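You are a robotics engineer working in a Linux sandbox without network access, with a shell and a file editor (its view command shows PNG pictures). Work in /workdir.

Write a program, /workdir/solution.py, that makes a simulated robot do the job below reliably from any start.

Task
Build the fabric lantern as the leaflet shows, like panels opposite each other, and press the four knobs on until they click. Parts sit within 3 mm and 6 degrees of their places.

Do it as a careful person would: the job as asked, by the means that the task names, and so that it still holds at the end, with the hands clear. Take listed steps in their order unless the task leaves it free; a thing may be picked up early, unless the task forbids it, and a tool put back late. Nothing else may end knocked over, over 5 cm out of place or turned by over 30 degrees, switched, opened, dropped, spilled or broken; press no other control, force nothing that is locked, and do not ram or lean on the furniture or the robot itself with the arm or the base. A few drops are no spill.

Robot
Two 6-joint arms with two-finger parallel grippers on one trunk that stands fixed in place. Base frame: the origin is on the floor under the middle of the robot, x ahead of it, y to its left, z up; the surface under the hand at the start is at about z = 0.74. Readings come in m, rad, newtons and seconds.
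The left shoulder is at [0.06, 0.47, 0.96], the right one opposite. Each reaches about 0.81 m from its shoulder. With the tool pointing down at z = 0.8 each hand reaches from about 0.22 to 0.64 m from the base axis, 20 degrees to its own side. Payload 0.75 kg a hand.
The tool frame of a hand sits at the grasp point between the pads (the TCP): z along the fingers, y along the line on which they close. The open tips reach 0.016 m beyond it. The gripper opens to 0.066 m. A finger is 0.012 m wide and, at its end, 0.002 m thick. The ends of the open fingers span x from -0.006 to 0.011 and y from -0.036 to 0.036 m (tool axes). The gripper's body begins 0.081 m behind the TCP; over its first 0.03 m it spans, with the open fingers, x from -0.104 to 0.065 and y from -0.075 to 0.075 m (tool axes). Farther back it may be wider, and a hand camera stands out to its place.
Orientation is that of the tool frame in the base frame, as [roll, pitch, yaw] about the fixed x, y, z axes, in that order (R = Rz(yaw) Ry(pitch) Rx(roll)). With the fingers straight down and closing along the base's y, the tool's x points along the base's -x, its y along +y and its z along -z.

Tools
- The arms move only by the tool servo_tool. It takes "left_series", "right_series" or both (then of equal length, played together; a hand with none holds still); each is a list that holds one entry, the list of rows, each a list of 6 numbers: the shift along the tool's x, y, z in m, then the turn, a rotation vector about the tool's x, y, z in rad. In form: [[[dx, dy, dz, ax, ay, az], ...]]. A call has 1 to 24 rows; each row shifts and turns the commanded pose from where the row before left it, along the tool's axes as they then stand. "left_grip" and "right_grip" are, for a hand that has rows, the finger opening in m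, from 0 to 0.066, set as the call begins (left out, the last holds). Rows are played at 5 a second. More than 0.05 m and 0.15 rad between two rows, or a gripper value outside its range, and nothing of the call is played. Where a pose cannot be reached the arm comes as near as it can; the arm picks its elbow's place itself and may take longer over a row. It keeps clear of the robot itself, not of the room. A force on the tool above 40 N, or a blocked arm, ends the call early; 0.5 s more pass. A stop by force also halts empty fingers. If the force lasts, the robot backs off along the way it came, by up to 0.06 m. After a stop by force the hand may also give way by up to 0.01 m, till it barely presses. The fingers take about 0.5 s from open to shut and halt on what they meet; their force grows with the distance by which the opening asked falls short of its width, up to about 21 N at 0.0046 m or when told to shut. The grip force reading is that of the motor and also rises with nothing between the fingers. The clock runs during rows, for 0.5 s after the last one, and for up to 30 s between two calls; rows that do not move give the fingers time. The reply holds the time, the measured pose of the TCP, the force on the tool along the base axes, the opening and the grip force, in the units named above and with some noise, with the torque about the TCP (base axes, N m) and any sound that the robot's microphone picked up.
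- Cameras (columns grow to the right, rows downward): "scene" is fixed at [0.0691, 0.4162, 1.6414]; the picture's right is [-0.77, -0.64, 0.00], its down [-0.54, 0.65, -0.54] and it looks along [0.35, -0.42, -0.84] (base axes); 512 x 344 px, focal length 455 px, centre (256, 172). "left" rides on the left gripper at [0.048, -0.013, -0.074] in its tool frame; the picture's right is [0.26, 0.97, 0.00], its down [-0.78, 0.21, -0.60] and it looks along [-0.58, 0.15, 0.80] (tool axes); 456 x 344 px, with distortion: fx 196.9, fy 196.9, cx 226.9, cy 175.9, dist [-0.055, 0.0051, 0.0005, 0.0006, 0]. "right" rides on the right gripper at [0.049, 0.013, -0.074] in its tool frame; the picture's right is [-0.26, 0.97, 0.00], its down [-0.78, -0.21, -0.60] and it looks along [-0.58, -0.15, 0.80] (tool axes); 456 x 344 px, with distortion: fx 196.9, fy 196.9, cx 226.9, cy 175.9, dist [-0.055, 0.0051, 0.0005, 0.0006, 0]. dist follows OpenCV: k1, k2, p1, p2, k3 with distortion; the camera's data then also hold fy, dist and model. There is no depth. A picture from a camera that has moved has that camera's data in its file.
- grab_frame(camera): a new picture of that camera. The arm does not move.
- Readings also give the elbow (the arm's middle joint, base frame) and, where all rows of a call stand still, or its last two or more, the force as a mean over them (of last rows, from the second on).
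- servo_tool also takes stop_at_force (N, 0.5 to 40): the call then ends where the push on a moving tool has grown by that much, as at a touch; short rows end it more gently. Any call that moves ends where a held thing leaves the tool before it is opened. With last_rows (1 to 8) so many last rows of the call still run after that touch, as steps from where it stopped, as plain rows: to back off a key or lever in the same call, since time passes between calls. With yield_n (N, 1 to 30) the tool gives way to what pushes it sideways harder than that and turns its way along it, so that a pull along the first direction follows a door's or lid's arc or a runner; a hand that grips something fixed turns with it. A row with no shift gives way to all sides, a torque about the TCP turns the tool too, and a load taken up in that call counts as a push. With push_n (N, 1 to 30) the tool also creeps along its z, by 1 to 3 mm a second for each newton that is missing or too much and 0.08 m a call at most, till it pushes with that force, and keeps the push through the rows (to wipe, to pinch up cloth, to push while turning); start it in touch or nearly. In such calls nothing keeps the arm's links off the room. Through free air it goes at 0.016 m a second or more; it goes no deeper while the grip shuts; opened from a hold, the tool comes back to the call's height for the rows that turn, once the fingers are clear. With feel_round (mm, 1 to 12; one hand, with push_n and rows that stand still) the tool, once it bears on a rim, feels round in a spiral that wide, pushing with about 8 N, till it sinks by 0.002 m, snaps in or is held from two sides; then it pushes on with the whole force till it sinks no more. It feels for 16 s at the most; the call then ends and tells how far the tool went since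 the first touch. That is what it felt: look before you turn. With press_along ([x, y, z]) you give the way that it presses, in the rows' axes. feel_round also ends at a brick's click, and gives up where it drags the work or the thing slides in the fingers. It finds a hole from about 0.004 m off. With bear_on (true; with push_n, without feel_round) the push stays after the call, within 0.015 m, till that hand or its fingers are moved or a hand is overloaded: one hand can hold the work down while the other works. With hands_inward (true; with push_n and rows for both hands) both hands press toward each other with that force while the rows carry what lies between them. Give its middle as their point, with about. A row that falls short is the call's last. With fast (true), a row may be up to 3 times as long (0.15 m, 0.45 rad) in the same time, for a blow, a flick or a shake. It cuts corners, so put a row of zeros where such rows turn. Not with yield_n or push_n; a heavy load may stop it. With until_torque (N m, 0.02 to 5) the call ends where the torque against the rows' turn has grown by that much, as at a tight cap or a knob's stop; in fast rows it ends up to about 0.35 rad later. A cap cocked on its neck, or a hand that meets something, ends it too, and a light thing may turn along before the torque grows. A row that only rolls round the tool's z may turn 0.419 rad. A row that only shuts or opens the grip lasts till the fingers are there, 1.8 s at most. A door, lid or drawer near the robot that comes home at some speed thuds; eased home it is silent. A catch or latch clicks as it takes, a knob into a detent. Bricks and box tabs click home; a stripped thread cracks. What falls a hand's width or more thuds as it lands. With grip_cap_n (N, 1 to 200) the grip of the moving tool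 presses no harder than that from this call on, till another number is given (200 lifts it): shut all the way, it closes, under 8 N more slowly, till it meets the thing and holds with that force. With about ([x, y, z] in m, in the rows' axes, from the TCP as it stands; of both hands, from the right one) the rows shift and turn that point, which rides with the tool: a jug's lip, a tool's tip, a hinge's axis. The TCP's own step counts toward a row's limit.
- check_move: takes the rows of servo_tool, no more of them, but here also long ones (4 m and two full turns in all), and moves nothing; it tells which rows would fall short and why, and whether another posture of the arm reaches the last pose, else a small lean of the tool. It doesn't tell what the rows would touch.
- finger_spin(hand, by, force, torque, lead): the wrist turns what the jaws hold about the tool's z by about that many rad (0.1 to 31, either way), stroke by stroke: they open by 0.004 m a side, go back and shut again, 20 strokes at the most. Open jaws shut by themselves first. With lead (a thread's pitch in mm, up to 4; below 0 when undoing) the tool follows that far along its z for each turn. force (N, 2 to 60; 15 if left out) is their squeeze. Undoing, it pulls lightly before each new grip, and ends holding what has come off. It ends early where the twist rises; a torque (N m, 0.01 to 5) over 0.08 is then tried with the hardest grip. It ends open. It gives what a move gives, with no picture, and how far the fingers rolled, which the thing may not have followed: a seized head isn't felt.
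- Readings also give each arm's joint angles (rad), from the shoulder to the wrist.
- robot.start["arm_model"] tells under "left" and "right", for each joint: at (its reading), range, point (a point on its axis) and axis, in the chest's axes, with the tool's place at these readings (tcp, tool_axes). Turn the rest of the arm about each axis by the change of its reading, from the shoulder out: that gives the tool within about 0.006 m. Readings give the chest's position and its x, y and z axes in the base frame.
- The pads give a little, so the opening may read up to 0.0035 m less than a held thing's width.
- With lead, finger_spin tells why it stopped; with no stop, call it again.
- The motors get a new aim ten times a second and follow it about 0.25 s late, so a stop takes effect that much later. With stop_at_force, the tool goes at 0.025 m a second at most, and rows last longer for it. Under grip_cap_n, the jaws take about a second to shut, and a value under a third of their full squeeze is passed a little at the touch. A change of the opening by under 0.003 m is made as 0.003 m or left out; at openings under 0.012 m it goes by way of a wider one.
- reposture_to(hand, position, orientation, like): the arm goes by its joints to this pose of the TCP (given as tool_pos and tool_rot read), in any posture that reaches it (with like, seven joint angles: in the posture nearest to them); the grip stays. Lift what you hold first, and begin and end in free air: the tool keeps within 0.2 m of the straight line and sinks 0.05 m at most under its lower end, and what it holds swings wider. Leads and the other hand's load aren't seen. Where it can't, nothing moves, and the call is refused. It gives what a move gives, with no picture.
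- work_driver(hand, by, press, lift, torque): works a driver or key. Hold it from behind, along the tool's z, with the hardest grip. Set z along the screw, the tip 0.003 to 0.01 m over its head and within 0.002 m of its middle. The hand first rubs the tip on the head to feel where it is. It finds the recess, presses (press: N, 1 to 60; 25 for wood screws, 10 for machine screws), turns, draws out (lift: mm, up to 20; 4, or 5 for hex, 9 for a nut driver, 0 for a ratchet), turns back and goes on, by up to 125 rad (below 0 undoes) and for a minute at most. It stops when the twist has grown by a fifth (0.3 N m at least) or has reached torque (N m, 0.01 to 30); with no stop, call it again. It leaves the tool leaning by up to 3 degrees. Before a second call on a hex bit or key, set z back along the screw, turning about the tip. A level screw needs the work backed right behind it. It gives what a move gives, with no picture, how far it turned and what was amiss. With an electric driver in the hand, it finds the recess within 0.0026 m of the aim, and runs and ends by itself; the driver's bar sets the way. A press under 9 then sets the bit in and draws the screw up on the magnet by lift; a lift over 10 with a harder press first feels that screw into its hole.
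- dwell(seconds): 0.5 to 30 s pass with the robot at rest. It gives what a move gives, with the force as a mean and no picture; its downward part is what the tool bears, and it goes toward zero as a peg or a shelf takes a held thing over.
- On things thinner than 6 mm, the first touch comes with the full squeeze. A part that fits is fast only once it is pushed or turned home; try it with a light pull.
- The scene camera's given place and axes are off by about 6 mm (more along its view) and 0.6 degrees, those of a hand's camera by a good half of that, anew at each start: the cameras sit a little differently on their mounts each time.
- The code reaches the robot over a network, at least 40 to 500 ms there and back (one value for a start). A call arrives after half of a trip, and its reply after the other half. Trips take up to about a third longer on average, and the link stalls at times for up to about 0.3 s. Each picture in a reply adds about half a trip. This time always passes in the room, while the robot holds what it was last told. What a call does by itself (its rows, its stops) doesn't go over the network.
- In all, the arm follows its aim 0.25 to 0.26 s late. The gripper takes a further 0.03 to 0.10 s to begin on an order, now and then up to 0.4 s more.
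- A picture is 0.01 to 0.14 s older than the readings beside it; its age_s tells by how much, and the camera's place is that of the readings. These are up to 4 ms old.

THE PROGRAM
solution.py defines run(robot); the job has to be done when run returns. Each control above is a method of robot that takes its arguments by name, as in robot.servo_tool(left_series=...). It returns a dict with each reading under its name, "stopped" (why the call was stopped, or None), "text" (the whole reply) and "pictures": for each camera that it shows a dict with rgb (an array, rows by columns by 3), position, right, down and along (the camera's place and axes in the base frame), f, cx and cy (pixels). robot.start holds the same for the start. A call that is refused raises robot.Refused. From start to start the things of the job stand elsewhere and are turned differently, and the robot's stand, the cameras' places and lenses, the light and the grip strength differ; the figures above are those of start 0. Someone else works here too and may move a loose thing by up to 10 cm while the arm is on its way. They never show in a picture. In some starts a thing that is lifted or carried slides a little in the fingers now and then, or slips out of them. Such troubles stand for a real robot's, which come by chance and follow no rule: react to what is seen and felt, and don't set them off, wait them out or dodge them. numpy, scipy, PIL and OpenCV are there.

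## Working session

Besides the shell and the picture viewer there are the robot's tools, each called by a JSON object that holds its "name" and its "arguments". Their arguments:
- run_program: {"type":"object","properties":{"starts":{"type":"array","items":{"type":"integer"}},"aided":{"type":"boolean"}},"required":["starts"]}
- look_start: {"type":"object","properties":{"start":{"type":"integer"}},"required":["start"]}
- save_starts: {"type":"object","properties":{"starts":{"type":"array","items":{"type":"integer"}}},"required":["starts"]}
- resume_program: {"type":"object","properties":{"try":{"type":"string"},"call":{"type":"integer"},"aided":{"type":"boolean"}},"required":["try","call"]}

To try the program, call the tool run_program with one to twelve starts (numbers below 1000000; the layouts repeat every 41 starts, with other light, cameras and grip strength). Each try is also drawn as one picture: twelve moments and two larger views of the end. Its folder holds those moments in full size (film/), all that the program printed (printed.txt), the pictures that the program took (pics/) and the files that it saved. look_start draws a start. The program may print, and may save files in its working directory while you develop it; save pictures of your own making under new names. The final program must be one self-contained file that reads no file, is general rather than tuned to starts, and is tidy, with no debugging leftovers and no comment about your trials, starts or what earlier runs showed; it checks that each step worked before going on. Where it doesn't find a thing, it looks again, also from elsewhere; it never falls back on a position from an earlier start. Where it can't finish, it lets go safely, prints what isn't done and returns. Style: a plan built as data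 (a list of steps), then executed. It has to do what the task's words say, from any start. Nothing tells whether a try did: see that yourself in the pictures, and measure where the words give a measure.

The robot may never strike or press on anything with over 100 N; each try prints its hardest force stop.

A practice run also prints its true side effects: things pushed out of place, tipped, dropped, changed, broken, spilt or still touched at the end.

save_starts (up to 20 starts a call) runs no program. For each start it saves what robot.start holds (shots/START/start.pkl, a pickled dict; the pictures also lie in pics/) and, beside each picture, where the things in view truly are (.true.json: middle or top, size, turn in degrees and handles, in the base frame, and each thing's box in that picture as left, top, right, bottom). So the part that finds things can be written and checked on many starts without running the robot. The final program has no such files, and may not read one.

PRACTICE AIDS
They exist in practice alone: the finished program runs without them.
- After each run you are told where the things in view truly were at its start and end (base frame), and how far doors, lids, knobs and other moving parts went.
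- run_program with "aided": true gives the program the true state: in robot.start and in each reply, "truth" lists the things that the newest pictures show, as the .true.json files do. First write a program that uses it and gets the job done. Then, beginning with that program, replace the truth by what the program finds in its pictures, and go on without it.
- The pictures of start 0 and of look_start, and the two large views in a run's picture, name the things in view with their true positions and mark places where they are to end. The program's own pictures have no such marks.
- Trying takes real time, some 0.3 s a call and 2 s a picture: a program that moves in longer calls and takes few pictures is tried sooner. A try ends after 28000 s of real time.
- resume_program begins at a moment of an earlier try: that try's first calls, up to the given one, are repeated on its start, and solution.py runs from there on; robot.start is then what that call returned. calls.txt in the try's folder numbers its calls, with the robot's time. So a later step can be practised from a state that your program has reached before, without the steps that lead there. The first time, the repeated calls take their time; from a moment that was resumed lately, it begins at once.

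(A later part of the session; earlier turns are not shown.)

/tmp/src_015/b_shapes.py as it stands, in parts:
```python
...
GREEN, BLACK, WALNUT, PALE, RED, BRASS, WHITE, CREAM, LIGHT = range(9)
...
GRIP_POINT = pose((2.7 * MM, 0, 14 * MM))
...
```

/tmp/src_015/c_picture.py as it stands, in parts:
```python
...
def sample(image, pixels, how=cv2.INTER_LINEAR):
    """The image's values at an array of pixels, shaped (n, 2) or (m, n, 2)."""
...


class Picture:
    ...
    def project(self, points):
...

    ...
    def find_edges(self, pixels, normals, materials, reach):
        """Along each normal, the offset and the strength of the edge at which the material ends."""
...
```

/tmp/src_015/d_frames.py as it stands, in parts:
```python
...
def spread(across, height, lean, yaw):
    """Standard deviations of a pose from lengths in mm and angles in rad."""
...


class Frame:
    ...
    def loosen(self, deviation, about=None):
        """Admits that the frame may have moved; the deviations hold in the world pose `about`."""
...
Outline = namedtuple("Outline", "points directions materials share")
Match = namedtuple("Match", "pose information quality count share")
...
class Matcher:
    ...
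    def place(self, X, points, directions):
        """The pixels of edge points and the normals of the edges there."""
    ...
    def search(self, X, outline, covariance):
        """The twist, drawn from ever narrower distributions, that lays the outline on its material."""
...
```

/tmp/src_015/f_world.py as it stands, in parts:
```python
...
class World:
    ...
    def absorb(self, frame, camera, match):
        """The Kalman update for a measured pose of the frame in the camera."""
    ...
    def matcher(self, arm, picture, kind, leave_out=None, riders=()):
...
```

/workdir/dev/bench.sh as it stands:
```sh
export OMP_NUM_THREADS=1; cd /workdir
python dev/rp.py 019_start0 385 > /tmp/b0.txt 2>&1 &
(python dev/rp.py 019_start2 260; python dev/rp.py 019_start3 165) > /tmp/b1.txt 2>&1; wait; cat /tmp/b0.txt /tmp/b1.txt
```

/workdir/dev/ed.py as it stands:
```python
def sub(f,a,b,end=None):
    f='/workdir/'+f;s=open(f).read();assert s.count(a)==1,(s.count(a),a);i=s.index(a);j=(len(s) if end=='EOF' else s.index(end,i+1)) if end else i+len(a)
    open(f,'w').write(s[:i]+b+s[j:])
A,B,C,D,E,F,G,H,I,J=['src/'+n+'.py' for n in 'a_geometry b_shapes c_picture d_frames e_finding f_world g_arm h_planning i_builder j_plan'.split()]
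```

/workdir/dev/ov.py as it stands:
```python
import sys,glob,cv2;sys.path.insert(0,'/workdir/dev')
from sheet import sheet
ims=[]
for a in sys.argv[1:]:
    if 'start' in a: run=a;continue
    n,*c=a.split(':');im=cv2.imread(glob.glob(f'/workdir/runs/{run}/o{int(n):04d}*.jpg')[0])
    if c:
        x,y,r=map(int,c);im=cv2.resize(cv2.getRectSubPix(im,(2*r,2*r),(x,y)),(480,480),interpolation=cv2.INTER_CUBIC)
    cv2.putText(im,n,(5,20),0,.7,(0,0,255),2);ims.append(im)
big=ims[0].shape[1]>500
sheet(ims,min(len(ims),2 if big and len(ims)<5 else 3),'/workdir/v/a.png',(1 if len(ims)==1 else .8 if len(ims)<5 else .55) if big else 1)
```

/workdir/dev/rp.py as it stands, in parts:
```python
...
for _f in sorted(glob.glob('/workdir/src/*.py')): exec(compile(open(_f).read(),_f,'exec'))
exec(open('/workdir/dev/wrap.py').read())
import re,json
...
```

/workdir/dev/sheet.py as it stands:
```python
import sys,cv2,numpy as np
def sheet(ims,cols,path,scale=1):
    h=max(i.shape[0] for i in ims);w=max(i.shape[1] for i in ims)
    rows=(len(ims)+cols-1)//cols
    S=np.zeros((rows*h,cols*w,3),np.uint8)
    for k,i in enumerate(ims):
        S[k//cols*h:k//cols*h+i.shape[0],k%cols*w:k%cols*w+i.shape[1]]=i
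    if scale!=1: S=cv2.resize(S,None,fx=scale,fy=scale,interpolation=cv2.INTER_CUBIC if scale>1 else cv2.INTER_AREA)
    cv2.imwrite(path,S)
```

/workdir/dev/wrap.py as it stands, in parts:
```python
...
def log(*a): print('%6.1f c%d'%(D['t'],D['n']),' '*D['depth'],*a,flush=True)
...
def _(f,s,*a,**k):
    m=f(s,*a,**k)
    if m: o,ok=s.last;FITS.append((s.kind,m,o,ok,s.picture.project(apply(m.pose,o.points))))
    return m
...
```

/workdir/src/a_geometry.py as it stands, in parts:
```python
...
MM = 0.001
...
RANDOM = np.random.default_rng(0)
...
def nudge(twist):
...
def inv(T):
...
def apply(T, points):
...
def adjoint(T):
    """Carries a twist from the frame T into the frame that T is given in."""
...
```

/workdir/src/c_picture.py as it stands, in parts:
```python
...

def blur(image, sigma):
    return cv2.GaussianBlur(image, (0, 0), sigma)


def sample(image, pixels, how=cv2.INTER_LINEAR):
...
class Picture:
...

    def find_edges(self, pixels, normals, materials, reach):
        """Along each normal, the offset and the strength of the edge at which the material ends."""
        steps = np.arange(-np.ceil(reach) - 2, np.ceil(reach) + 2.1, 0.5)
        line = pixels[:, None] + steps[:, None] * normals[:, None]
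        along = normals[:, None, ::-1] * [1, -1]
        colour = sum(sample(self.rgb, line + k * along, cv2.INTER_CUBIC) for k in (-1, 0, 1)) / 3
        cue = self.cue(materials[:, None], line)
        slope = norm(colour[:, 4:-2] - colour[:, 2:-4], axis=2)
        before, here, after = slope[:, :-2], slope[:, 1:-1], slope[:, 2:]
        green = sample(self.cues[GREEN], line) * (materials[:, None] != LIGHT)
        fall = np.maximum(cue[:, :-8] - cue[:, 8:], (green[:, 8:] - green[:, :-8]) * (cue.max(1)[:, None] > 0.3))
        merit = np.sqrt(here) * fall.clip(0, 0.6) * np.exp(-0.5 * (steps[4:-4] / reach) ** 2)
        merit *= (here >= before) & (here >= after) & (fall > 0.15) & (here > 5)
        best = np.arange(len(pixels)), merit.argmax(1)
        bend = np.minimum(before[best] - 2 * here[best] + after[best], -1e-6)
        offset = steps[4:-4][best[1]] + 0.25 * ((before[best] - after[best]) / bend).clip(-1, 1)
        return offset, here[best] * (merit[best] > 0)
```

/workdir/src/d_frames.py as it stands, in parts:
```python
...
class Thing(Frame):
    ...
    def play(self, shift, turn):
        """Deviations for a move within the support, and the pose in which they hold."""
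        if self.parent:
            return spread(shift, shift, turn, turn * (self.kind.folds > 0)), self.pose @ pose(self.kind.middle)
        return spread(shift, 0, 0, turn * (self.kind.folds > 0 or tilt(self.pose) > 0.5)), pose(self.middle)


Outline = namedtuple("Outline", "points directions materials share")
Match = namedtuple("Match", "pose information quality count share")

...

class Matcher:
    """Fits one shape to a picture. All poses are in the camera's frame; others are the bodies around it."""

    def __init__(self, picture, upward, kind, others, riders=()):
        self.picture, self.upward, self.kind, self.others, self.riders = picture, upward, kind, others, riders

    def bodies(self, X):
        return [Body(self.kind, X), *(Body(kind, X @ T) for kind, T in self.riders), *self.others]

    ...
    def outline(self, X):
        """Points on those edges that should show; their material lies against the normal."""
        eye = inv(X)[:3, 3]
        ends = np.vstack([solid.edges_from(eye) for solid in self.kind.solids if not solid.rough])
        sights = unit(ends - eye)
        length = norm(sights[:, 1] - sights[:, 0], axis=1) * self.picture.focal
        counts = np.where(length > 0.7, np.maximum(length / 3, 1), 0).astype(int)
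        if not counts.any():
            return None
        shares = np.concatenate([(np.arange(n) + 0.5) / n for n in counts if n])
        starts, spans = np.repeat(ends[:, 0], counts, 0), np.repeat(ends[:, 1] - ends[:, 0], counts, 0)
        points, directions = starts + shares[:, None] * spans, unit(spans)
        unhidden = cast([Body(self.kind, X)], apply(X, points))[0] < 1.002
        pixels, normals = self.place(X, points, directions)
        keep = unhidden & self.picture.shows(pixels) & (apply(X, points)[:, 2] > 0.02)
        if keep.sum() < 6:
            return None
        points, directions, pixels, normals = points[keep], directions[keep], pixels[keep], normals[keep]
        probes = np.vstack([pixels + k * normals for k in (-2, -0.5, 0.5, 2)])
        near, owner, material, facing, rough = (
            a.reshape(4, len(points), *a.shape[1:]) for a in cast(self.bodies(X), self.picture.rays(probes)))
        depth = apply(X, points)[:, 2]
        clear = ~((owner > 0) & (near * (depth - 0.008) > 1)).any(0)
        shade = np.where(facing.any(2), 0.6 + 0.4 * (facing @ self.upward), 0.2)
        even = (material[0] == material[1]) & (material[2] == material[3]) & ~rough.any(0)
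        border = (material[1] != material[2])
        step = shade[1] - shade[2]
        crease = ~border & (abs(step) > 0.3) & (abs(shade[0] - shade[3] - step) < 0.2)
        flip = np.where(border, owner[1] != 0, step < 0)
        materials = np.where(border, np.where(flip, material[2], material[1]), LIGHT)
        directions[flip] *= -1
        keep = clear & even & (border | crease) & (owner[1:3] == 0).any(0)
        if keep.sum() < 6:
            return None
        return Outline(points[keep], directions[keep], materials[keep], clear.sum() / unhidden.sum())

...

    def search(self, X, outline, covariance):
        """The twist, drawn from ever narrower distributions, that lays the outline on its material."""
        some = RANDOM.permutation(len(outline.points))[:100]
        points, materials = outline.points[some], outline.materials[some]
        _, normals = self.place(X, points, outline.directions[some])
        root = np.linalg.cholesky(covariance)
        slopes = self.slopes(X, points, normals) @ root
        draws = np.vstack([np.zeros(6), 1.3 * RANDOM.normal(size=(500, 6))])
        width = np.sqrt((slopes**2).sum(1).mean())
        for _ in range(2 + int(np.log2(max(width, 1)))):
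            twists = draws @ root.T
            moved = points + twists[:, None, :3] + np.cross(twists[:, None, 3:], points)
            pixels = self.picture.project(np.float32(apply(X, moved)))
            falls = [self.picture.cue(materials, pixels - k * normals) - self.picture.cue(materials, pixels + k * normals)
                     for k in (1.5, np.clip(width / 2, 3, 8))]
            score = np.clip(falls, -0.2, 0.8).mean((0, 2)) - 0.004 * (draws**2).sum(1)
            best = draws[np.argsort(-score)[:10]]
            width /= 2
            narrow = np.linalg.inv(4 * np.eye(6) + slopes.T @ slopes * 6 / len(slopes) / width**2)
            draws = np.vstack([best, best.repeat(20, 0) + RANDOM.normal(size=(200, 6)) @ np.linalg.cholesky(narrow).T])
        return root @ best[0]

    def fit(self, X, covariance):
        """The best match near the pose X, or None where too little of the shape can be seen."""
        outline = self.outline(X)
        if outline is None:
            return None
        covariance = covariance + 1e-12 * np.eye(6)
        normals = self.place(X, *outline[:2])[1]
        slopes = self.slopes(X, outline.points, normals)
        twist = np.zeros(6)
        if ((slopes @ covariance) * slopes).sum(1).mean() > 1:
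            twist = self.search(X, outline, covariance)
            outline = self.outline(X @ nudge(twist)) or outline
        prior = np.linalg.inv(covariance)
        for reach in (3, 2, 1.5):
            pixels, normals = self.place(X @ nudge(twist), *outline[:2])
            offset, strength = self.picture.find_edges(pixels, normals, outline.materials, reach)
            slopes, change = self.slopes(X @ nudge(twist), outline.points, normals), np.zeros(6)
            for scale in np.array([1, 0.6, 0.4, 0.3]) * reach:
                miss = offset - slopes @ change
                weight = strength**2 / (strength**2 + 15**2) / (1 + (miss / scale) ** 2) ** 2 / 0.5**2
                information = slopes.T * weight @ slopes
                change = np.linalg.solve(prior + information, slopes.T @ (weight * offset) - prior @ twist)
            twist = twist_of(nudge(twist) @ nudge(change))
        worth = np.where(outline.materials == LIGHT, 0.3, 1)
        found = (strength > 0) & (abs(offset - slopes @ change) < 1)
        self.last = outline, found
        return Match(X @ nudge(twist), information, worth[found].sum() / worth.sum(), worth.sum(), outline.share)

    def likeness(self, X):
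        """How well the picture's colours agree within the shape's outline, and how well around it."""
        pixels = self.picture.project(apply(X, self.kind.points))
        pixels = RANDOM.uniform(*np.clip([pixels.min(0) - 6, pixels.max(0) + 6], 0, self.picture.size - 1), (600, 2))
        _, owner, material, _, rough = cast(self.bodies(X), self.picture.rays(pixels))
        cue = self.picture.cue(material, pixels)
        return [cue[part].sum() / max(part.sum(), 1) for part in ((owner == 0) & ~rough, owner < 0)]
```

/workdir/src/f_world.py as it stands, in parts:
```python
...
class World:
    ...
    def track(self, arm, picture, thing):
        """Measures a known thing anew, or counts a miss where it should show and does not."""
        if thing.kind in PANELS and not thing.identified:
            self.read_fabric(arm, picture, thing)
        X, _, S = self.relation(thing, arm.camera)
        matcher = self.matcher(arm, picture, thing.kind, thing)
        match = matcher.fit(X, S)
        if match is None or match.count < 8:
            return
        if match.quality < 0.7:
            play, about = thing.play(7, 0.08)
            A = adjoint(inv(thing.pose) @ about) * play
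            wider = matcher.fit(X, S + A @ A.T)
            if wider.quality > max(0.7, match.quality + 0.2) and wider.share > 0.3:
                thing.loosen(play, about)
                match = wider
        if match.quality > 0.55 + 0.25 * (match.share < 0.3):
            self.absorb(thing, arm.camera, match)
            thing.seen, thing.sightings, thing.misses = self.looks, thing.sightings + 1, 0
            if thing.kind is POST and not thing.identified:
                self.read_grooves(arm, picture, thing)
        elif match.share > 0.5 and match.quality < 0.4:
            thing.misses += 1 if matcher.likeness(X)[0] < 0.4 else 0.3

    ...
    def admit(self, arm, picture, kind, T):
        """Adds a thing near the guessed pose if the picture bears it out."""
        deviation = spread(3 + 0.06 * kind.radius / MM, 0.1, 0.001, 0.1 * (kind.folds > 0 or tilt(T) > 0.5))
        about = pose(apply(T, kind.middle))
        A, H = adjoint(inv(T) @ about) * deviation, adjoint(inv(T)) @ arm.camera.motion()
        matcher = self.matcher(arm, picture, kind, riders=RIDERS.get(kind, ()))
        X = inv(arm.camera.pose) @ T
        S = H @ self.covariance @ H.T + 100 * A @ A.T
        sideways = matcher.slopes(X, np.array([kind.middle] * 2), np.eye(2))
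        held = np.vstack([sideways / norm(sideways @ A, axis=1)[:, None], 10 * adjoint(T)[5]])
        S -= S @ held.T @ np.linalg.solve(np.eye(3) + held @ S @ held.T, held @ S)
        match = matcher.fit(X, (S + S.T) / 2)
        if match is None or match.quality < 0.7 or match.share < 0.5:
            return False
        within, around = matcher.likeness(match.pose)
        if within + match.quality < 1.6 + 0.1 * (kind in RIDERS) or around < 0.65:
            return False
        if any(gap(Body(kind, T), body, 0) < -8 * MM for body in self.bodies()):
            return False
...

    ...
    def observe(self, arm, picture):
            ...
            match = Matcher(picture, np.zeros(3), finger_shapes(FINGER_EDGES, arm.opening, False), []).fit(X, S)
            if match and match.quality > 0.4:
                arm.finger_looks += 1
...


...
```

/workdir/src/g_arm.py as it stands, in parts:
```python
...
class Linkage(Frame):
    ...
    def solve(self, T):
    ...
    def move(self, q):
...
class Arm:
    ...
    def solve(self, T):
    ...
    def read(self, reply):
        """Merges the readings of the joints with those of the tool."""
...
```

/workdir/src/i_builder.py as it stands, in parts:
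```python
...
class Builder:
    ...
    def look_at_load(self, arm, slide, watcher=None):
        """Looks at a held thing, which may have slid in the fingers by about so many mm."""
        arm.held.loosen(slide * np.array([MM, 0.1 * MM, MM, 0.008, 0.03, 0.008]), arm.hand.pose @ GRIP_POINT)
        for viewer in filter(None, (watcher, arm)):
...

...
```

View /workdir/v/a.png

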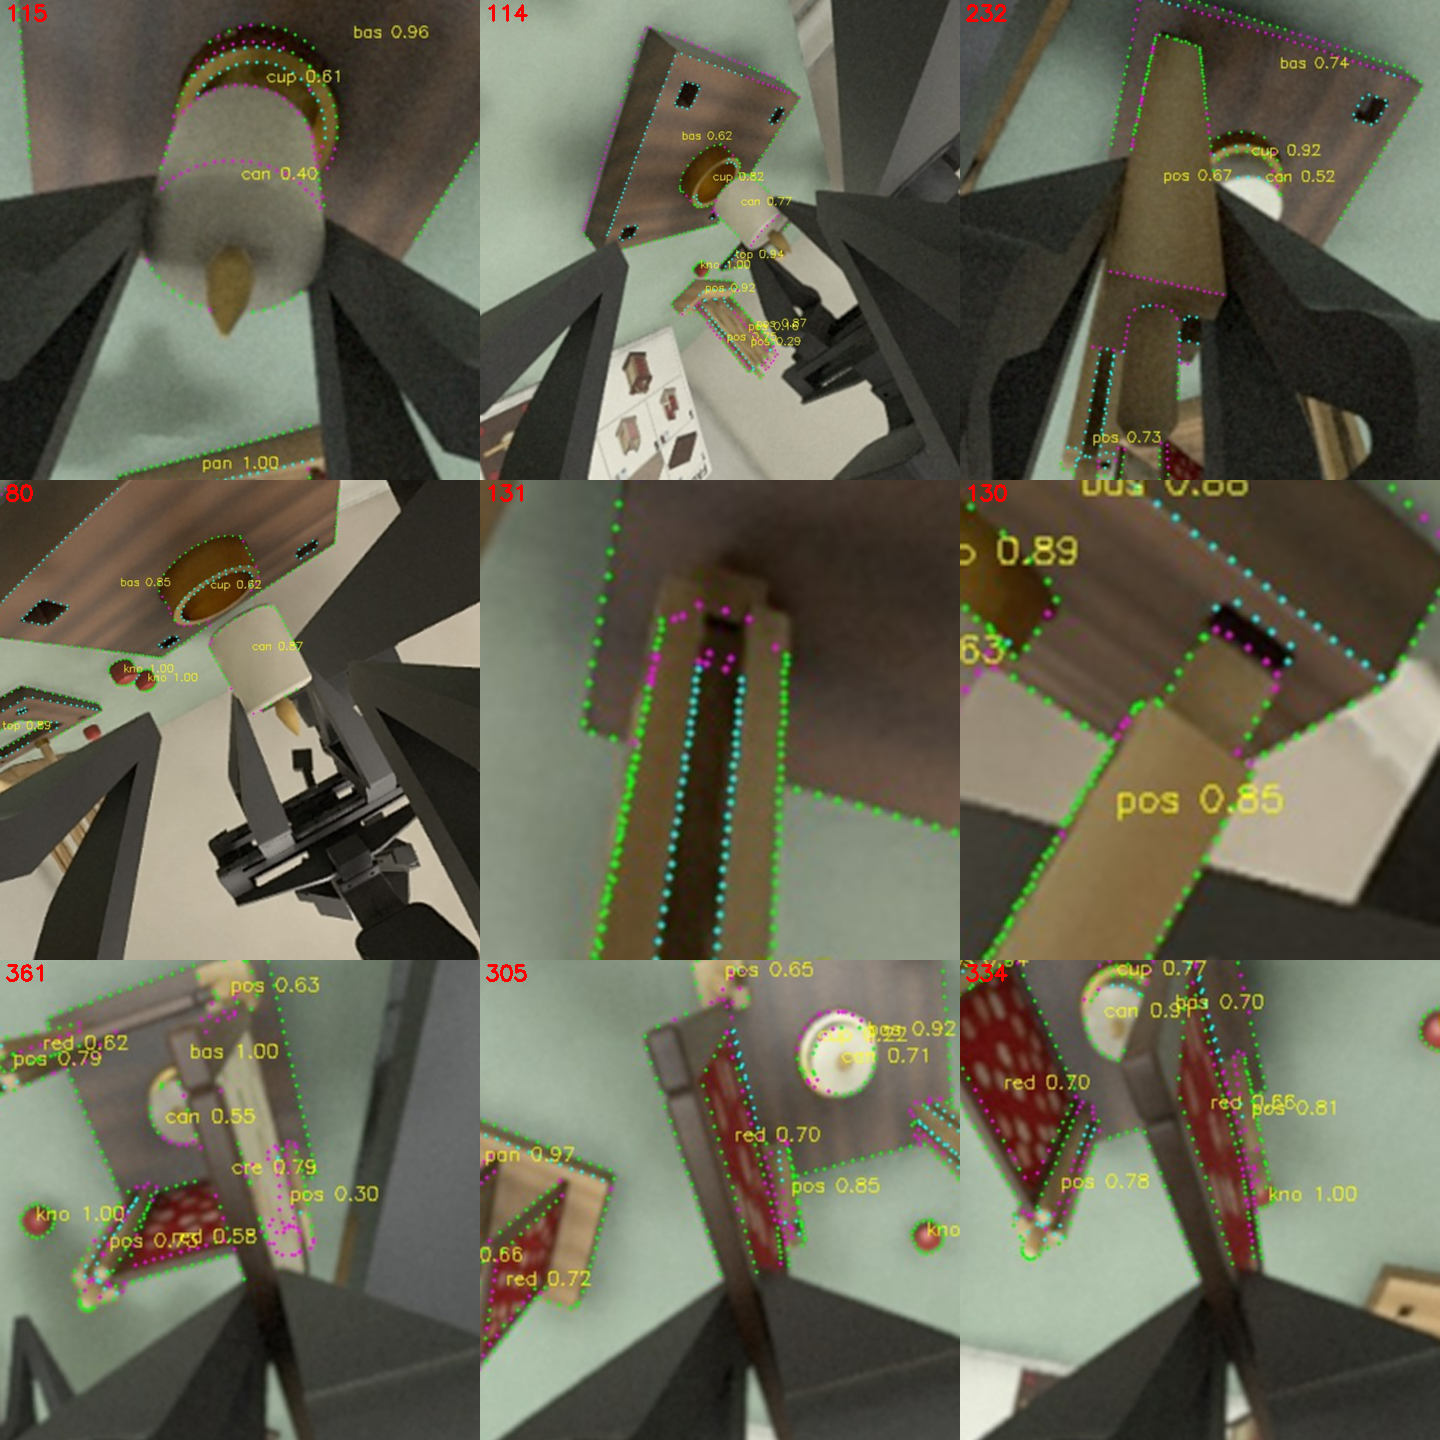

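```bash
cd /workdir; python - <<'E'
exec(open('dev/ed.py').read())
sub(C,'    def find_edges(','''    def edges_across(self, pixels, normals, materials):
        """For each of the STEPS along each normal: the exact offset of an edge there, how sure it is
        that there is one, and by how much the likeness to the material falls across it."""
        steps = np.arange(STEPS[0] - 2, STEPS[-1] + 2.1, 0.5)
        line = pixels[:, None] + steps[:, None] * normals[:, None]
        along = normals[:, None, ::-1] * [1, -1]
        left, middle, right = (sample(self.rgb, line + k * along, cv2.INTER_CUBIC) for k in (-1.2, 0, 1.2))
        colour = (left + middle + right) / 3
        slope = norm(colour[:, 4:-2] - colour[:, 2:-4], axis=2)
        before, here, after = slope[:, :-2], slope[:, 1:-1], slope[:, 2:]
        contrast = (here**2 - 0.5 * ((left - right)[:, 4:-4] ** 2).sum(2)).clip(0)
        cue = self.cue(materials[:, None], line)
        green = sample(self.cues[GREEN], line) * (materials[:, None] != LIGHT)
        fall, greening = cue[:, :-8] - cue[:, 8:], green[:, 8:] - green[:, :-8]
        sure = contrast / (contrast + 30) * (0.65 + fall + greening).clip(0, 1) * ((here >= before) & (here > after))
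        bend = np.minimum(before - 2 * here + after, -1e-6)
        return (STEPS + 0.25 * ((before - after) / bend).clip(-1, 1), sure,
                np.maximum(fall, greening * (cue.max(1)[:, None] > 0.3)))
''','EOF')
sub(C,'\n\n\ndef blur','\nSTEPS = np.arange(-9, 9.1, 0.5)\n\n\ndef blur')
sub(D,'"points directions materials share")','"points directions materials weights share")')
sub(D,'"pose information quality count share")','"pose information quality colour count share")')
sub(D,'''        points, directions, pixels, normals = points[keep], directions[keep], pixels[keep], normals[keep]
''','''        edge = np.repeat(range(len(counts)), counts)
        points, directions, pixels, normals, edge = (each[keep] for each in (points, directions, pixels, normals, edge))
''')
sub(D,'''        return Outline(points[keep], directions[keep], materials[keep], clear.sum() / unhidden.sum())''',
'''        weights = np.where(border, 1, 0.5) / (1 + np.bincount(edge, keep)[edge] / 8)
        return Outline(points[keep], directions[keep], materials[keep], weights[keep], clear.sum() / unhidden.sum())''')
sub(D,'''        """Points on those edges that should show; their material lies against the normal."""''','''        """Points on those edges that should show; their material lies against the normal.

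        The points of one edge share their errors, so they weigh the less the more they are.
        """''')
sub(D,'    def search(','''    def search_by_colour(self, X, outline, root):
        """The draw that lays the outline on its material; root turns draws into twists."""
        some = RANDOM.permutation(len(outline.points))[:100]
        points, directions, materials, weights = (each[some] for each in outline[:4])
        _, normals = self.place(X, points, directions)

        def score(draws, width):
            twists = draws @ root.T
            moved = points + twists[:, None, :3] + np.cross(twists[:, None, 3:], points)
            pixels = self.picture.project(np.float32(apply(X, moved)))
            falls = [self.picture.cue(materials, pixels - k * normals) - self.picture.cue(materials, pixels + k * normals)
                     for k in (1.5, np.clip(width / 2, 3, 8))]
            return np.clip(falls, -0.2, 0.8).mean(0) @ weights / weights.sum() - 0.004 * (draws**2).sum(1)
        return best_draw(score, self.slopes(X, points, normals) @ root, np.zeros(6), np.inf, 1)

    def fit(self, X, covariance):
        """The best match near the pose X, or None where too little of the shape can be seen."""
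        outline = self.outline(X)
        if outline is None:
            return None
        root, draw = np.linalg.cholesky(covariance + 1e-12 * np.eye(6)), np.zeros(6)
        if ((self.slopes(X, outline.points, self.place(X, *outline[:2])[1]) @ root) ** 2).sum(1).mean() > 2.5**2:
            draw = self.search_by_colour(X, outline, root)
            outline = self.outline(X @ nudge(root @ draw)) or outline
        for first in (True, False):
            start, Y = draw, X @ nudge(root @ draw)
            pixels, normals = self.place(Y, *outline[:2])
            offsets, sure, fall = self.picture.edges_across(pixels, normals, outline.materials)
            slopes = self.slopes(Y, outline.points, normals)
            J, noise = slopes @ root, np.hypot(0.4, 0.3 * MM * self.picture.focal / apply(Y, outline.points)[:, 2])
            if first:
                draw = best_draw(functools.partial(edge_score, sure * outline.weights[:, None], J, start), J, start, 3, 0.5)
            for scale in (2, 1.5, 1.2, 1.2):
                misses = (offsets - (J @ (draw - start))[:, None]) / noise[:, None]
                trust = sure / (1 + (misses / scale / 1.3) ** 2) ** 2
                best = np.arange(len(J)), trust.argmax(1)
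                weight = outline.weights * trust[best] / noise**2
                draw = np.linalg.solve(np.eye(6) + J.T * weight @ J, J.T @ (weight * (offsets[best] + J @ start)))
        found = outline.weights * (2 * sure[best]).clip(0, 1) * (abs(misses[best]) < 2) / outline.weights.sum()
        return Match(X @ nudge(root @ draw), slopes.T * weight @ slopes, found.sum(), found[fall[best] > 0.15].sum(),
                     outline.weights.sum(), outline.share)

''','    def likeness')
sub(D,'class Matcher:','''def best_draw(score, slopes, start, widest, finest):
    """The draw from a standard normal distribution with the best score(draws, width), in ever narrower rounds.

    The slopes tell how far a draw moves the points of an outline; widths are such moves in pixels.
    """
    best, width = start[None], min(norm(slopes) / np.sqrt(len(slopes)) * 2, widest)
    for number in itertools.count():
        narrow = np.linalg.inv((4 if number else 0.5) * np.eye(6) + slopes.T @ slopes * 2 / len(slopes) / width**2)
        steps = RANDOM.normal(size=(250 if number else 600, 6)) @ np.linalg.cholesky(narrow).T
        draws = np.vstack([np.zeros(6), best, RANDOM.choice(best, len(steps)) + steps])
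        width /= 2
        best = draws[np.argsort(-score(draws, width))[:10]]
        if width < finest:
            return best[0]


def edge_score(sure, slopes, start, draws, width):
    """The log odds of draws, from how sure an edge is at each of the STEPS across each point of an outline."""
    kernel = np.exp(-0.5 * ((STEPS[:, None] - STEPS) / max(width, 0.6)) ** 2)
    table = np.pad((sure**3 @ kernel**3) ** (1 / 3), ((0, 0), (1, 1)))
    steps = (2 * ((draws - start) @ slopes.T - STEPS[0]) + 1.5).clip(0, len(STEPS) + 1).astype(int)
    return 2 * table[np.arange(len(table)), steps].sum(1) - 0.5 * (draws**2).sum(1)


class Matcher:''')
sub(D,'''        if self.parent:
            return spread(shift, shift''','''        if self.holder:
            return np.array([shift * MM, 0.05 * shift * MM, shift * MM, 0.2 * turn, 2 * turn, 0.2 * turn]), self.parent.pose @ GRIP_POINT
        if self.parent:
            return spread(shift, shift''')
sub(F,'''        if match is None or match.count < 8:''','''        if match is None or match.count < 6:
            return
        if match.quality < 0.8 and not thing.seat:
            play, about = thing.play(6, 0.07)
            A = adjoint(inv(thing.pose) @ about) * play
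            wider = matcher.fit(X, S + A @ A.T)
            gain = (wider.quality - match.quality) * min(wider.count, match.count)
            if wider.quality > max(0.75, match.quality + 0.15) and gain > 4 and wider.share > 0.3 and wider.colour > 0.4:
                thing.loosen(play, about)
                match = wider
        if match.quality > 0.6 + 0.2 * (match.share < 0.3) and match.colour > 0.2:
''','            self.absorb(thing, arm.camera, match)')
sub(F,'match.share > 0.5 and match.quality < 0.4','match.share > 0.5 and match.colour < 0.35')
sub(F,'match is None or match.quality < 0.7 or match.share < 0.5','match is None or match.colour < 0.7 or match.share < 0.5')
sub(F,'within + match.quality <','within + match.colour <')
sub(F,'if match and match.quality > 0.4:','if match and match.colour > 0.4:')
sub(I,'arm.held.loosen(slide * np.array([MM, 0.1 * MM, MM, 0.008, 0.03, 0.008]), arm.hand.pose @ GRIP_POINT)','arm.held.loosen(*arm.held.play(slide, 0.012 * slide))')
sub('dev/wrap.py',"s.last;FITS.append((s.kind,m,o,ok,","s.last;FITS.append((s.kind,m,o,ok*o.weights.sum()/o.weights>.6,")
sub(D,'''        return Match(X @ nudge(root''','''        self.last = outline, found
        return Match(X @ nudge(root''')
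E
OMP_NUM_THREADS=1 python dev/rp.py 019_start0 135 0 2>&1 | grep -E 'can|forget' | cut -c1-150 | tail -8; sh dev/bench.sh
```

```text
c102 look l OFF [ -0.1   0.2   9.8   5.3   5.9 -13.4] bas:97 RK:89 red!:50/58 cre:84 *cup:87 red!:69/48 cre:91 can!:70/100
c106 look l OFF [ -1.1  -0.3  12.2  -5.2   5.5 -10.3] bas:97 RK:89 red!:55/54 cre!:78/77 *cup:87 red!:72/57 cre:96 can!:78/89
c109 look l OFF [  0.3   0.9   9.    1.2   5.3 -11.9] bas:96 RK:89 red!:61/67 cre:81 *cup:87 red!:66/54 cre:87 can:89
c113 look l OFF [ -0.3  -0.2  15.2   2.8   1.4 -11.4] bas:99 RK:89 red!:56/63 cre:81 *cup:86 red!:74/50 cre:80 can!:50/80
c119 look l OFF [ 1.8 -0.8 12.2 -4.9 -7.8 -5.3] bas:95 RK:89 red!:53/45 cre!:77/77 *cup:85 red!:74/47 cre!:77/61 can!:73/79
c125 look l OFF [  0.4  -0.7  11.4  -1.2  -1.7 -10.4] bas:98 RK:89 red!:53/70 cre!:72/69 *cup:89 red!:63/66 cre:92 can!:70/80
c131 look l OFF [  0.1  -0.5   0.    1.7  -4.4 -13. ] bas:98 RK:92 red!:60/58 cre:80 red!:64/58 cre:88 cup:87 can:77/67 kno:96
c135 look r  RK!:100 can:97 kno:77/86 kno:100
_start0 cup c95 n 14 err [-0.6 -0.3 -0. ] max [1.  0.8 0.6] own 85 87 87 watch 87 78/78 90
_start0 cand c144 n 8 err [-0.6 -0.2  0.1] max [0.9 0.6 0.7] own 98 96 98 watch 80 72/80 87
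_start0 post c187 n 14 err [-1.3  0.4  0.5] max [1.7 0.8 1. ] own 76/82 78/78 80/77 watch 91 93 91
_start0 post c231 n 4 err [-0.7 -0.7  0.7] max [0.9 0.8 1. ] own 87 86 watch 92 94
_start0 post c257 n 4 err [-0.6  1.3  0.6] max [1.1 1.5 1.1] own 73/65 75/73 watch 89 80
_start0 post c279 n 4 err [-0.5  0.5  1.1] max [1.  0.7 1.4] own 83 81 watch 69/76 55/58!
_start0 red  c304 n 4 err [-1.1  0.3  1.1] max [1.2 0.4 1.6] own 84 80 watch 89 86
_start0 red  c327 n 6 err [-0.6  1.1  0.6] max [0.8 1.3 0.9] own 85 85 86 watch 84 85 85
_start0 crea c360 n 12 err [-1.1  0.8 -0. ] max [1.6 1.3 0.5] own 83 78/65 74/72 watch 93 84 80
22 s
_start2 cup c88 n 6 err [-0.3  0.6 -0.2] max [0.6 0.9 0.5] own 92 95 94 watch 88 80 72/90
_start2 cand c114 n 10 err [-0.5  0.9  0.3] max [0.9 1.5 1. ] own 81 78/77! 71/75! watch 86 92 85
_start2 post c169 n 8 err [-0.2 -0.3  0.6] max [0.6 1.  1. ] own 90 88 87 watch 79/85! 93 96
_start2 post c199 n 4 err [0.2 0.4 0.7] max [0.3 0.8 1.1] own 89 92 watch 94 89
_start2 post c221 n 20 err [-1.   0.3  0.2] max [1.5 1.1 0.8] own 73/70 69/69 67/68 watch 91 92 90
16 s
_start3 cup c58 n 4 err [ 0.7  0.7 -0.1] max [0.8 1.  0.2] own 95 94 watch 79/81 70/83
_start3 cand c80 n 4 err [ 0.7 -0.   0.3] max [0.9 0.6 0.5] own 96 97 watch 90 83
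_start3 post c124 n 18 err [0.4 0.7 1.4] max [0.8 1.4 1.9] own 80/82 75/76 78/82 watch 88 87 90
8 s
```

```bash
cd /workdir; export OMP_NUM_THREADS=1; sed -i "s#im=cv2.imread(glob.glob(f'/workdir/runs/{run}/o#im=cv2.imread(glob.glob(f'{run if run[0]==chr(47) else \"/workdir/runs/\"+run}/o#" dev/ov.py; (python dev/rp.py 019_start0 385 180 >/tmp/l0 & (python dev/rp.py 019_start2 260 100 >/tmp/l2; python dev/rp.py 019_start3 165 100 >/tmp/l3); wait); grep -E 'OFF' /tmp/l2 | grep -E '^c2[23]' | cut -c1-110 | head -8;  python dev/ov.py /tmp/rp/019_start2 232:480:330:220 231:180:250:220 121:450:300:200 /tmp/rp/019_start3 131:480:270:250 131:490:90:90 130:330:200:90 /tmp/rp/019_start0 361:430:220:170 258:480:330:220 279:450:340:340 2>&1 | tail -1
```

```text
c221 look r OFF [  0.9   1.4  35.6   0.1 -23.3  -9.7] pos:92 *pos:91 bas:100 RK:100 top:98 can:100 cup!:62 kno
c222 look l OFF [-0.2  2.3 35.1  7.2 -3.9 -7.2] *pos:73/70 pos!:76 bas:89 can:81 cup:90 kno!:100 kno:100
c227 look r OFF [ 0.   0.8 20.7  0.2 -2.2 -2. ] pos:94 *pos:92 bas:98 RK:100 top:100 can:100 cup!:68 kno:100 k
c228 look l OFF [-0.5  1.1 20.5  0.7  1.4 -2.7] *pos:69/69 pos:73 bas:87 can!:85 cup:90 kno:95
c231 look r OFF [ 0.3  0.2 20.9  0.2 -3.1 -2.6] pos:98 *pos:90 bas:98 RK:100 top:100 can:100 cup!:52 kno!:100 
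c232 look l OFF [-0.2  0.5 20.4 -0.  -1.5 -2.2] *pos:67/68 pos!:74 bas:87 can!:55 cup:95 kno:100
c235 look r OFF [-1.5 -0.3 22.7  1.8  0.9 -1.4] pos:97 *pos:96 bas:99 RK:100 top:100 can:100 cup!:56 kno!:100 
c236 look l OFF [-0.7 -0.4 24.2  1.1 -0.5 -2.4] *pos:63/55 pos:83 bas:89 can!:83 cup:95 kno:100
```

View /workdir/v/a.png

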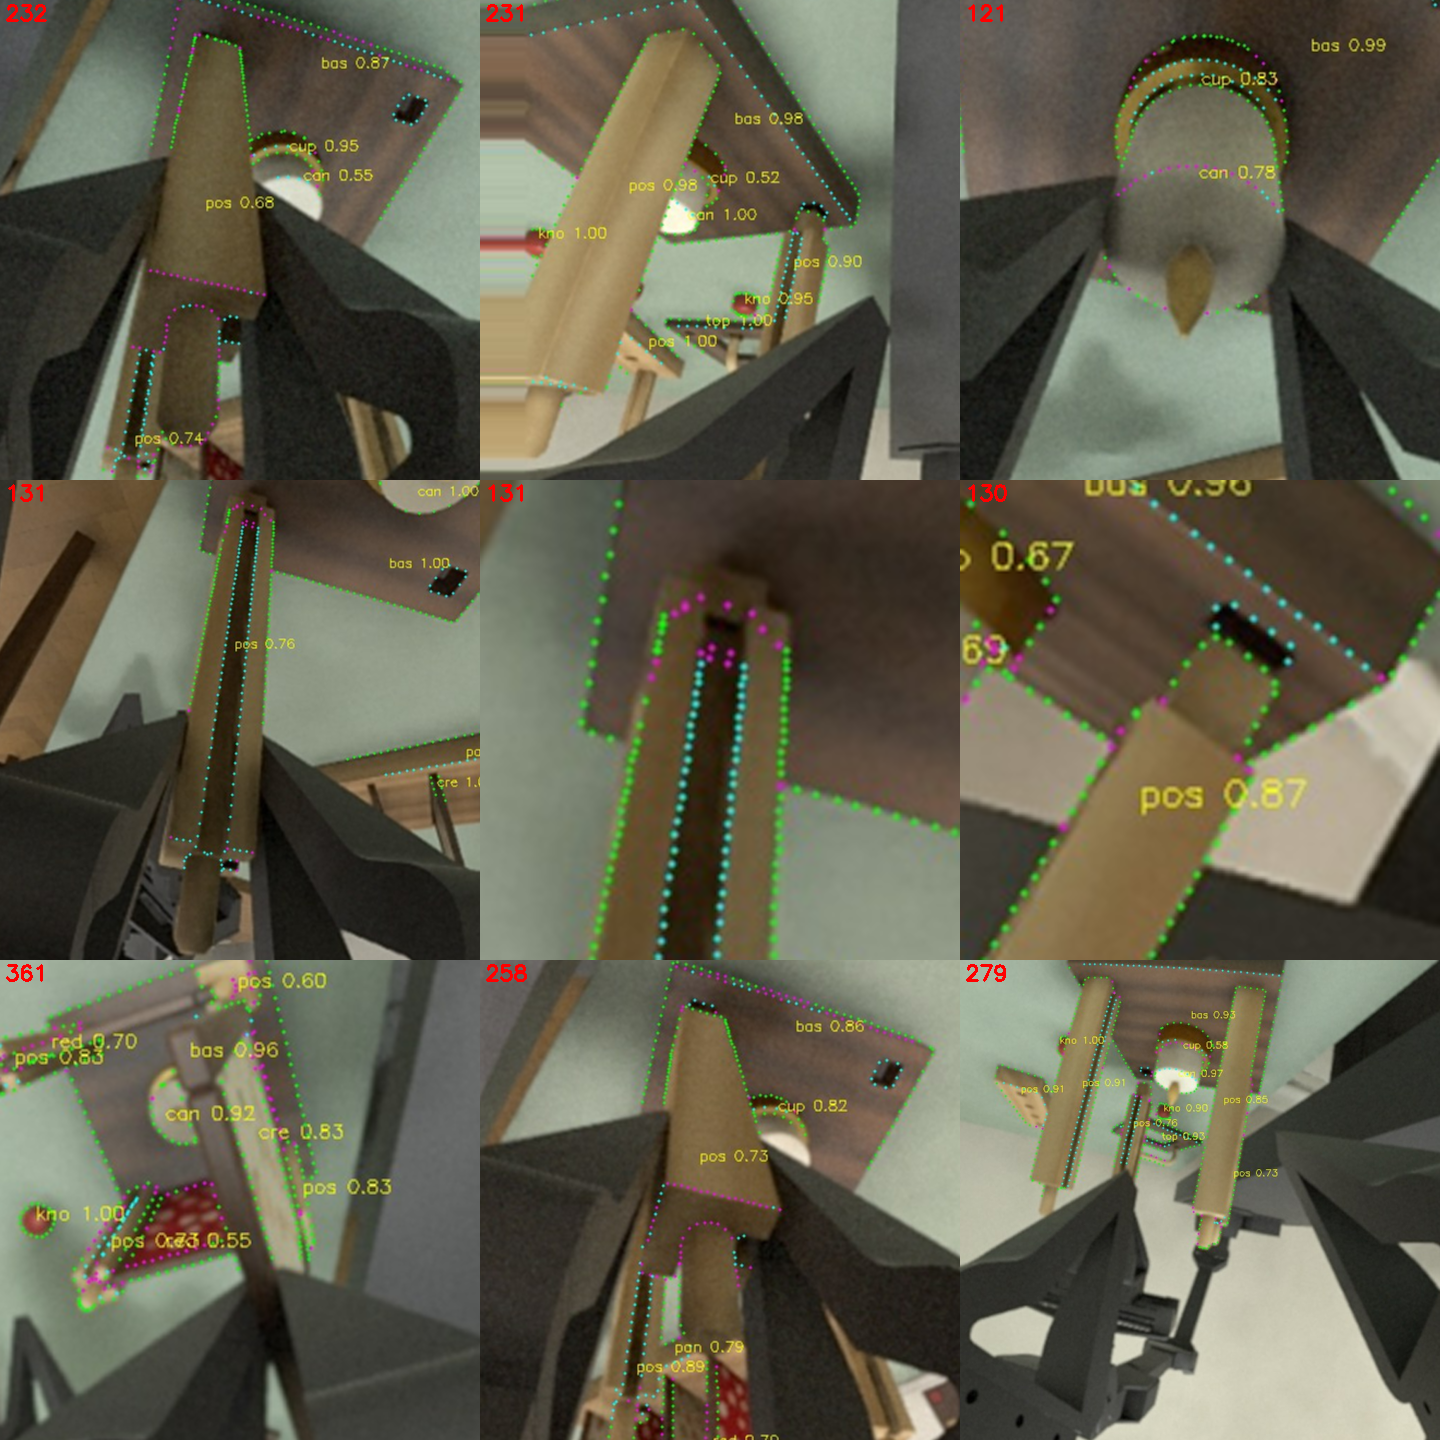

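```bash
cd /workdir; cat > dev/pecks.py <<'E'
import sys,re,glob
EN=dict(cup=6,can=17,pos=16,red=140,cre=140,top=19,kno=11)
for f in sorted(glob.glob('/workdir/runs/%s*/log.txt'%sys.argv[1])):
    k=None;prev=''
    for l in open(f):
        if m:=re.search(r'c(\d+) +>insert +(\w{3})',l): k=m[2];n=0;print('\n'+f.split('/')[-2][9:],k,'c'+m[1],end=': ')
        elif '>let_go' in l or '=====' in l: k=None
        elif k and (m:=re.search(r'c(\d+) +move.*F \[(.*?)\].*OFF \[(.*?)\]',l)):
            o=[float(x) for x in m[3].split()]
            if ' look ' in prev and o[2]<EN[k]+2.2 and (n:=n+1)<9: print('(%.1f %.1f|%.1f F%.0f)'%(o[0],o[1],o[2]-EN[k],float(m[2].split()[2])),end='')
        prev=l
E
python dev/pecks.py 019
```

```text
0 cup c94: (-1.4 3.0|-0.4 F2)(-0.3 -2.5|-0.6 F4)(1.5 -1.1|-0.8 F4)(-1.1 -0.7|-3.4 F2)
0 can c143: (1.8 -1.8|-1.1 F5)(-0.1 -0.6|-2.6 F5)
0 pos c186: (0.7 1.3|0.6 F5)(0.4 -3.9|0.4 F8)(1.3 1.7|1.1 F2)(-1.7 -3.5|1.0 F7)(-0.2 -1.0|-1.8 F3)
0 pos c230: (0.5 -0.2|1.0 F3)(-0.4 0.0|-2.9 F4)
0 pos c256: (-2.5 -1.5|0.9 F2)(0.9 -0.0|-3.2 F4)
0 pos c278: (1.3 -0.8|1.8 F3)(-0.2 0.8|-4.4 F3)
0 red c303: (0.7 0.7|-3.7 F3)
0 red c326: (-0.4 -0.0|-5.7 F4)
0 cre c359: 
2 cup c87: (0.3 -0.0|-3.8 F2)
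2 can c113: (1.2 -0.2|1.3 F2)(-1.6 -2.1|-1.1 F2)(0.4 0.4|1.2 F2)(-0.8 -1.1|-2.3 F3)
2 pos c168: (-0.3 -0.4|-2.3 F3)
2 pos c198: (-0.4 -0.1|-4.6 F3)
2 pos c220: (0.5 0.0|-1.3 F7)(0.4 -0.2|-0.8 F6)(1.0 0.2|-0.6 F8)(0.6 -0.5|-0.8 F6)(2.0 -0.3|-1.5 F0)(-1.5 0.8|0.4 F2)(1.4 -0.8|0.2 F5)(1.6 -0.6|0.5 F8)
2 pos c307: (1.3 -2.1|0.4 F10)(-0.9 -2.9|1.9 F2)(-1.6 -0.9|0.9 F2)(-0.4 -0.4|0.1 F7)(1.0 -3.6|-1.1 F9)(1.3 -0.1|-1.6 F8)(0.3 -0.1|1.9 F3)
3 cup c57: (-0.8 -0.1|-3.8 F3)
3 can c79: (0.1 0.3|-4.7 F2)
3 pos c123: (-1.8 -0.4|1.8 F5)(1.4 -1.2|1.7 F4)
3 pos c214: (0.4 -4.5|0.4 F8)(1.4 -1.5|1.3 F6)(-0.3 -1.6|0.6 F5)(-0.3 -1.0|0.8 F4)(-0.8 -2.7|0.7 F5)(-0.3 -1.7|0.6 F6)
```

```bash
cd /workdir; cat dev/dims.py | cut -c1-220; grep -E '^c1(2|3)[0-9] .*OFF' /tmp/l3 | cut -c1-100 | head -6; python dev/ov.py /tmp/rp/019_start3 111:480:200:250 113:480:200:250 125:480:270:250 125:470:420:70 125:490:80:70 124:330:260:160
```

```text
from t1 import *
from scipy.spatial import cKDTree
V=pickle.load(open('/tmp/views.pkl','rb'))
M={'base':(lambda w,h,r,s,b:[Solid(WALNUT,box(w,w,0,h,bevel=b),holes=[lathe((r,18),(r,h),sides=24),*(box(s,s,7,h,at) for at in CORNERS)])],[68,24,23,6.4,.3]),
'cup':(lambda r,h,i,c:[Solid(BRASS,lathe((r-c,0),(r,c),(r,h),sides=24),holes=[lathe((i,3),(i,h),sides=24)])],[22,20,19,1.5]),
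'candle':(lambda r,h,c:[Solid(WHITE,lathe((r-c,0),(r,c),(r,h),sides=24)),CANDLE.solids[1]],[18,40,1.2]),
'knob':(lambda r,h,a,b:[Solid(RED,lathe((r-a,0),(r,2),(r,h),(6,b),(1,18)))],[11,14,1,17]),
'top frame':(lambda w,h,i,r:[Solid(WALNUT,box(w,w,0,h),holes=[box(i,i,0,h),*(lathe((r,0),(r,h),at=at,sides=12) for at in CORNERS)]),*TOP.solids[1:]],[68,8,37,5]),
'post':(lambda w,h,g,d,r,p,t:[Solid(PALE,box(w,w,0,h),holes=[box(d/2,g,0,h,(w-d/2,0)),box(g,d/2,0,h,(0,w-d/2))]),POST.solids[1],Solid(PALE,lathe((r,h),(r,p),(t,159),sides=12))],[9,140,3,4.5,4,155,2.5]),
'panel':(lambda w,t,h,f,g,b:[Solid(WALNUT,box(w,t,0,h,bevel=b),holes=[box(w-f,t,g,h-g)]),Solid(FAB,box(w-f,.5,g,h-g))],[45,2.5,139,8,8,.5]),
'frame':(lambda x,r,h,r2:[TOP.solids[0],*(Solid(PALE,lathe((r,13),(r,36),at=(k*x,0),sides=12)) for k in(-1,1)),Solid(PALE,lathe((r2,-34),(r2,34),at=(h,0),sides=12)[:,::-1])],[50,5,51,5]),
'post rack':(lambda a,b,h:[Solid(PALE,box(a,b,0,h))],[105,30,24]),'panel rack':(lambda a,b,h:[Solid(PALE,box(a,b,0,h))],[100,55,24])}
ims=[]
for nm in sys.argv[1:] or M:
    f,x=M[nm];x=np.array(x,float);C=[]
    for v in V:
        for i,ok in enumerate(v['ok']):
            b=v['bodies'][i]
            if b.kind.name.endswith(nm):
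                m=[f_[1] for f_ in v['fits'] if f_[0].name==b.kind.name and norm(f_[1].pose[:3,3]-b.pose[:3,3])<.002]
                if m and m[0].share>.5 and m[0].quality>.45: C.append((norm(apply(b.pose,b.kind.middle)),v,i))
    C=sorted(C,key=lambda c:c[0])[:30];C=[(Picture(v['data'],np.array([135,152,130])),v,i) for _,v,i in C];X={}
    for it in range(5):
        A=np.eye(len(x))*.5;g=np.zeros(len(x));Q=[];R=[];KS={}
        for FAB in(RED,CREAM): KS[FAB]=[Kind(nm,1,*f(*(x+e))) for e in np.vstack([0*x,.002*np.eye(len(x))])]
        for n,(p,v,i) in enumerate(C):
            b=v['bodies'][i];ks=KS[CREAM if 'cream' in b.kind.name else RED];oth=v['bodies'][:i]+v['bodies'][i+1:];upw=v['cam'][2,:3]
            S=np.diag(spread(1,.5,.004,.01*(b.kind.folds>0)+1e-6)**2);mt=Matcher(p,upw,ks[0],oth);FITS.clear();m=mt.fit(b.pose,S)
            if not m: continue
            o=mt.outline(m.pose);px,nr=mt.place(m.pose,*o[:2]);d,st=p.find_edges(px,nr,o.materials,3 if it<2 else 1.5);J=[]
            for k in ks[1:]:
                P=Matcher(p,upw,k,oth).outline(m.pose).points;ds,j=cKDTree(P).query(o.points);J.append(((p.project(apply(m.pose,P[j]))-px)*nr).sum(1)/.002*(ds<1e-5))
            J=np.array(J).T;B=mt.slopes(m.pose,o.points,nr);w=st**2/(st**2+225)/(1+(d/(2 if it<2 else .6))**2)**2*4
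            Pi=np.linalg.inv(S);Z=np.linalg.inv(B.T*w@B+Pi);JB=J.T*w@B
            A+=J.T*w@J-JB@Z@JB.T;g+=J.T@(w*d)-JB@Z@(B.T@(w*d)-Pi@twist_of(inv(b.pose)@m.pose));Q.append(m.quality);R.append(np.median(abs(d[st>0])))
            if it==4 and n in(0,2,5):
                c=px.mean(0);r=int(max(20,abs(px-c).max()*1.15));sc=max(2,int(170/r));im=overlay(v['rgb'],FITS,sc,False);ims.append(cv2.resize(cv2.getRectSubPix(im,(2*r*sc,2*r*sc),tuple(c*sc)),(300,300),interpolation=cv2
        x=np.maximum(x+np.linalg.solve(A,g),.05)
    print(nm,x,np.sqrt(np.diag(np.linalg.inv(A))),'q %.2f res %.2f'%(np.mean(Q),np.mean(R)))
sheet(ims,6,'/workdir/v/a.png')
c124 look r OFF [-5.9 -0.5 27.8 -4.6  0.7 -3.2] *pos:88 bas:97 can:72 cup:66 kno:100 kno:100
c125 look l OFF [-5.9  1.  26.8 -3.1  1.6 -3.1] *pos:80/82 bas:100 RK:100 cre:100 red!:69/50 can:100
c130 look r OFF [ -0.7   4.4  19.3  34.1   6.3 -40.3] *pos:87 bas:96 can:69 cup:67 kno:100 kno:100
c131 look l OFF [ -0.6   5.6  18.5  43.3   6.6 -40.6] *pos:75/76 bas:100 RK:92 cre!:100 red:83 can:1
c134 look r OFF [  0.4   4.3  26.4  38.9   4.8 -39.9] *pos:90 bas:94 can:73 cup:64 kno:100 kno:100
c135 look l OFF [  0.6   4.9  26.   36.2   4.4 -38.6] *pos:78/82 bas:100 RK:92 cre:90 red:80 can:100
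```

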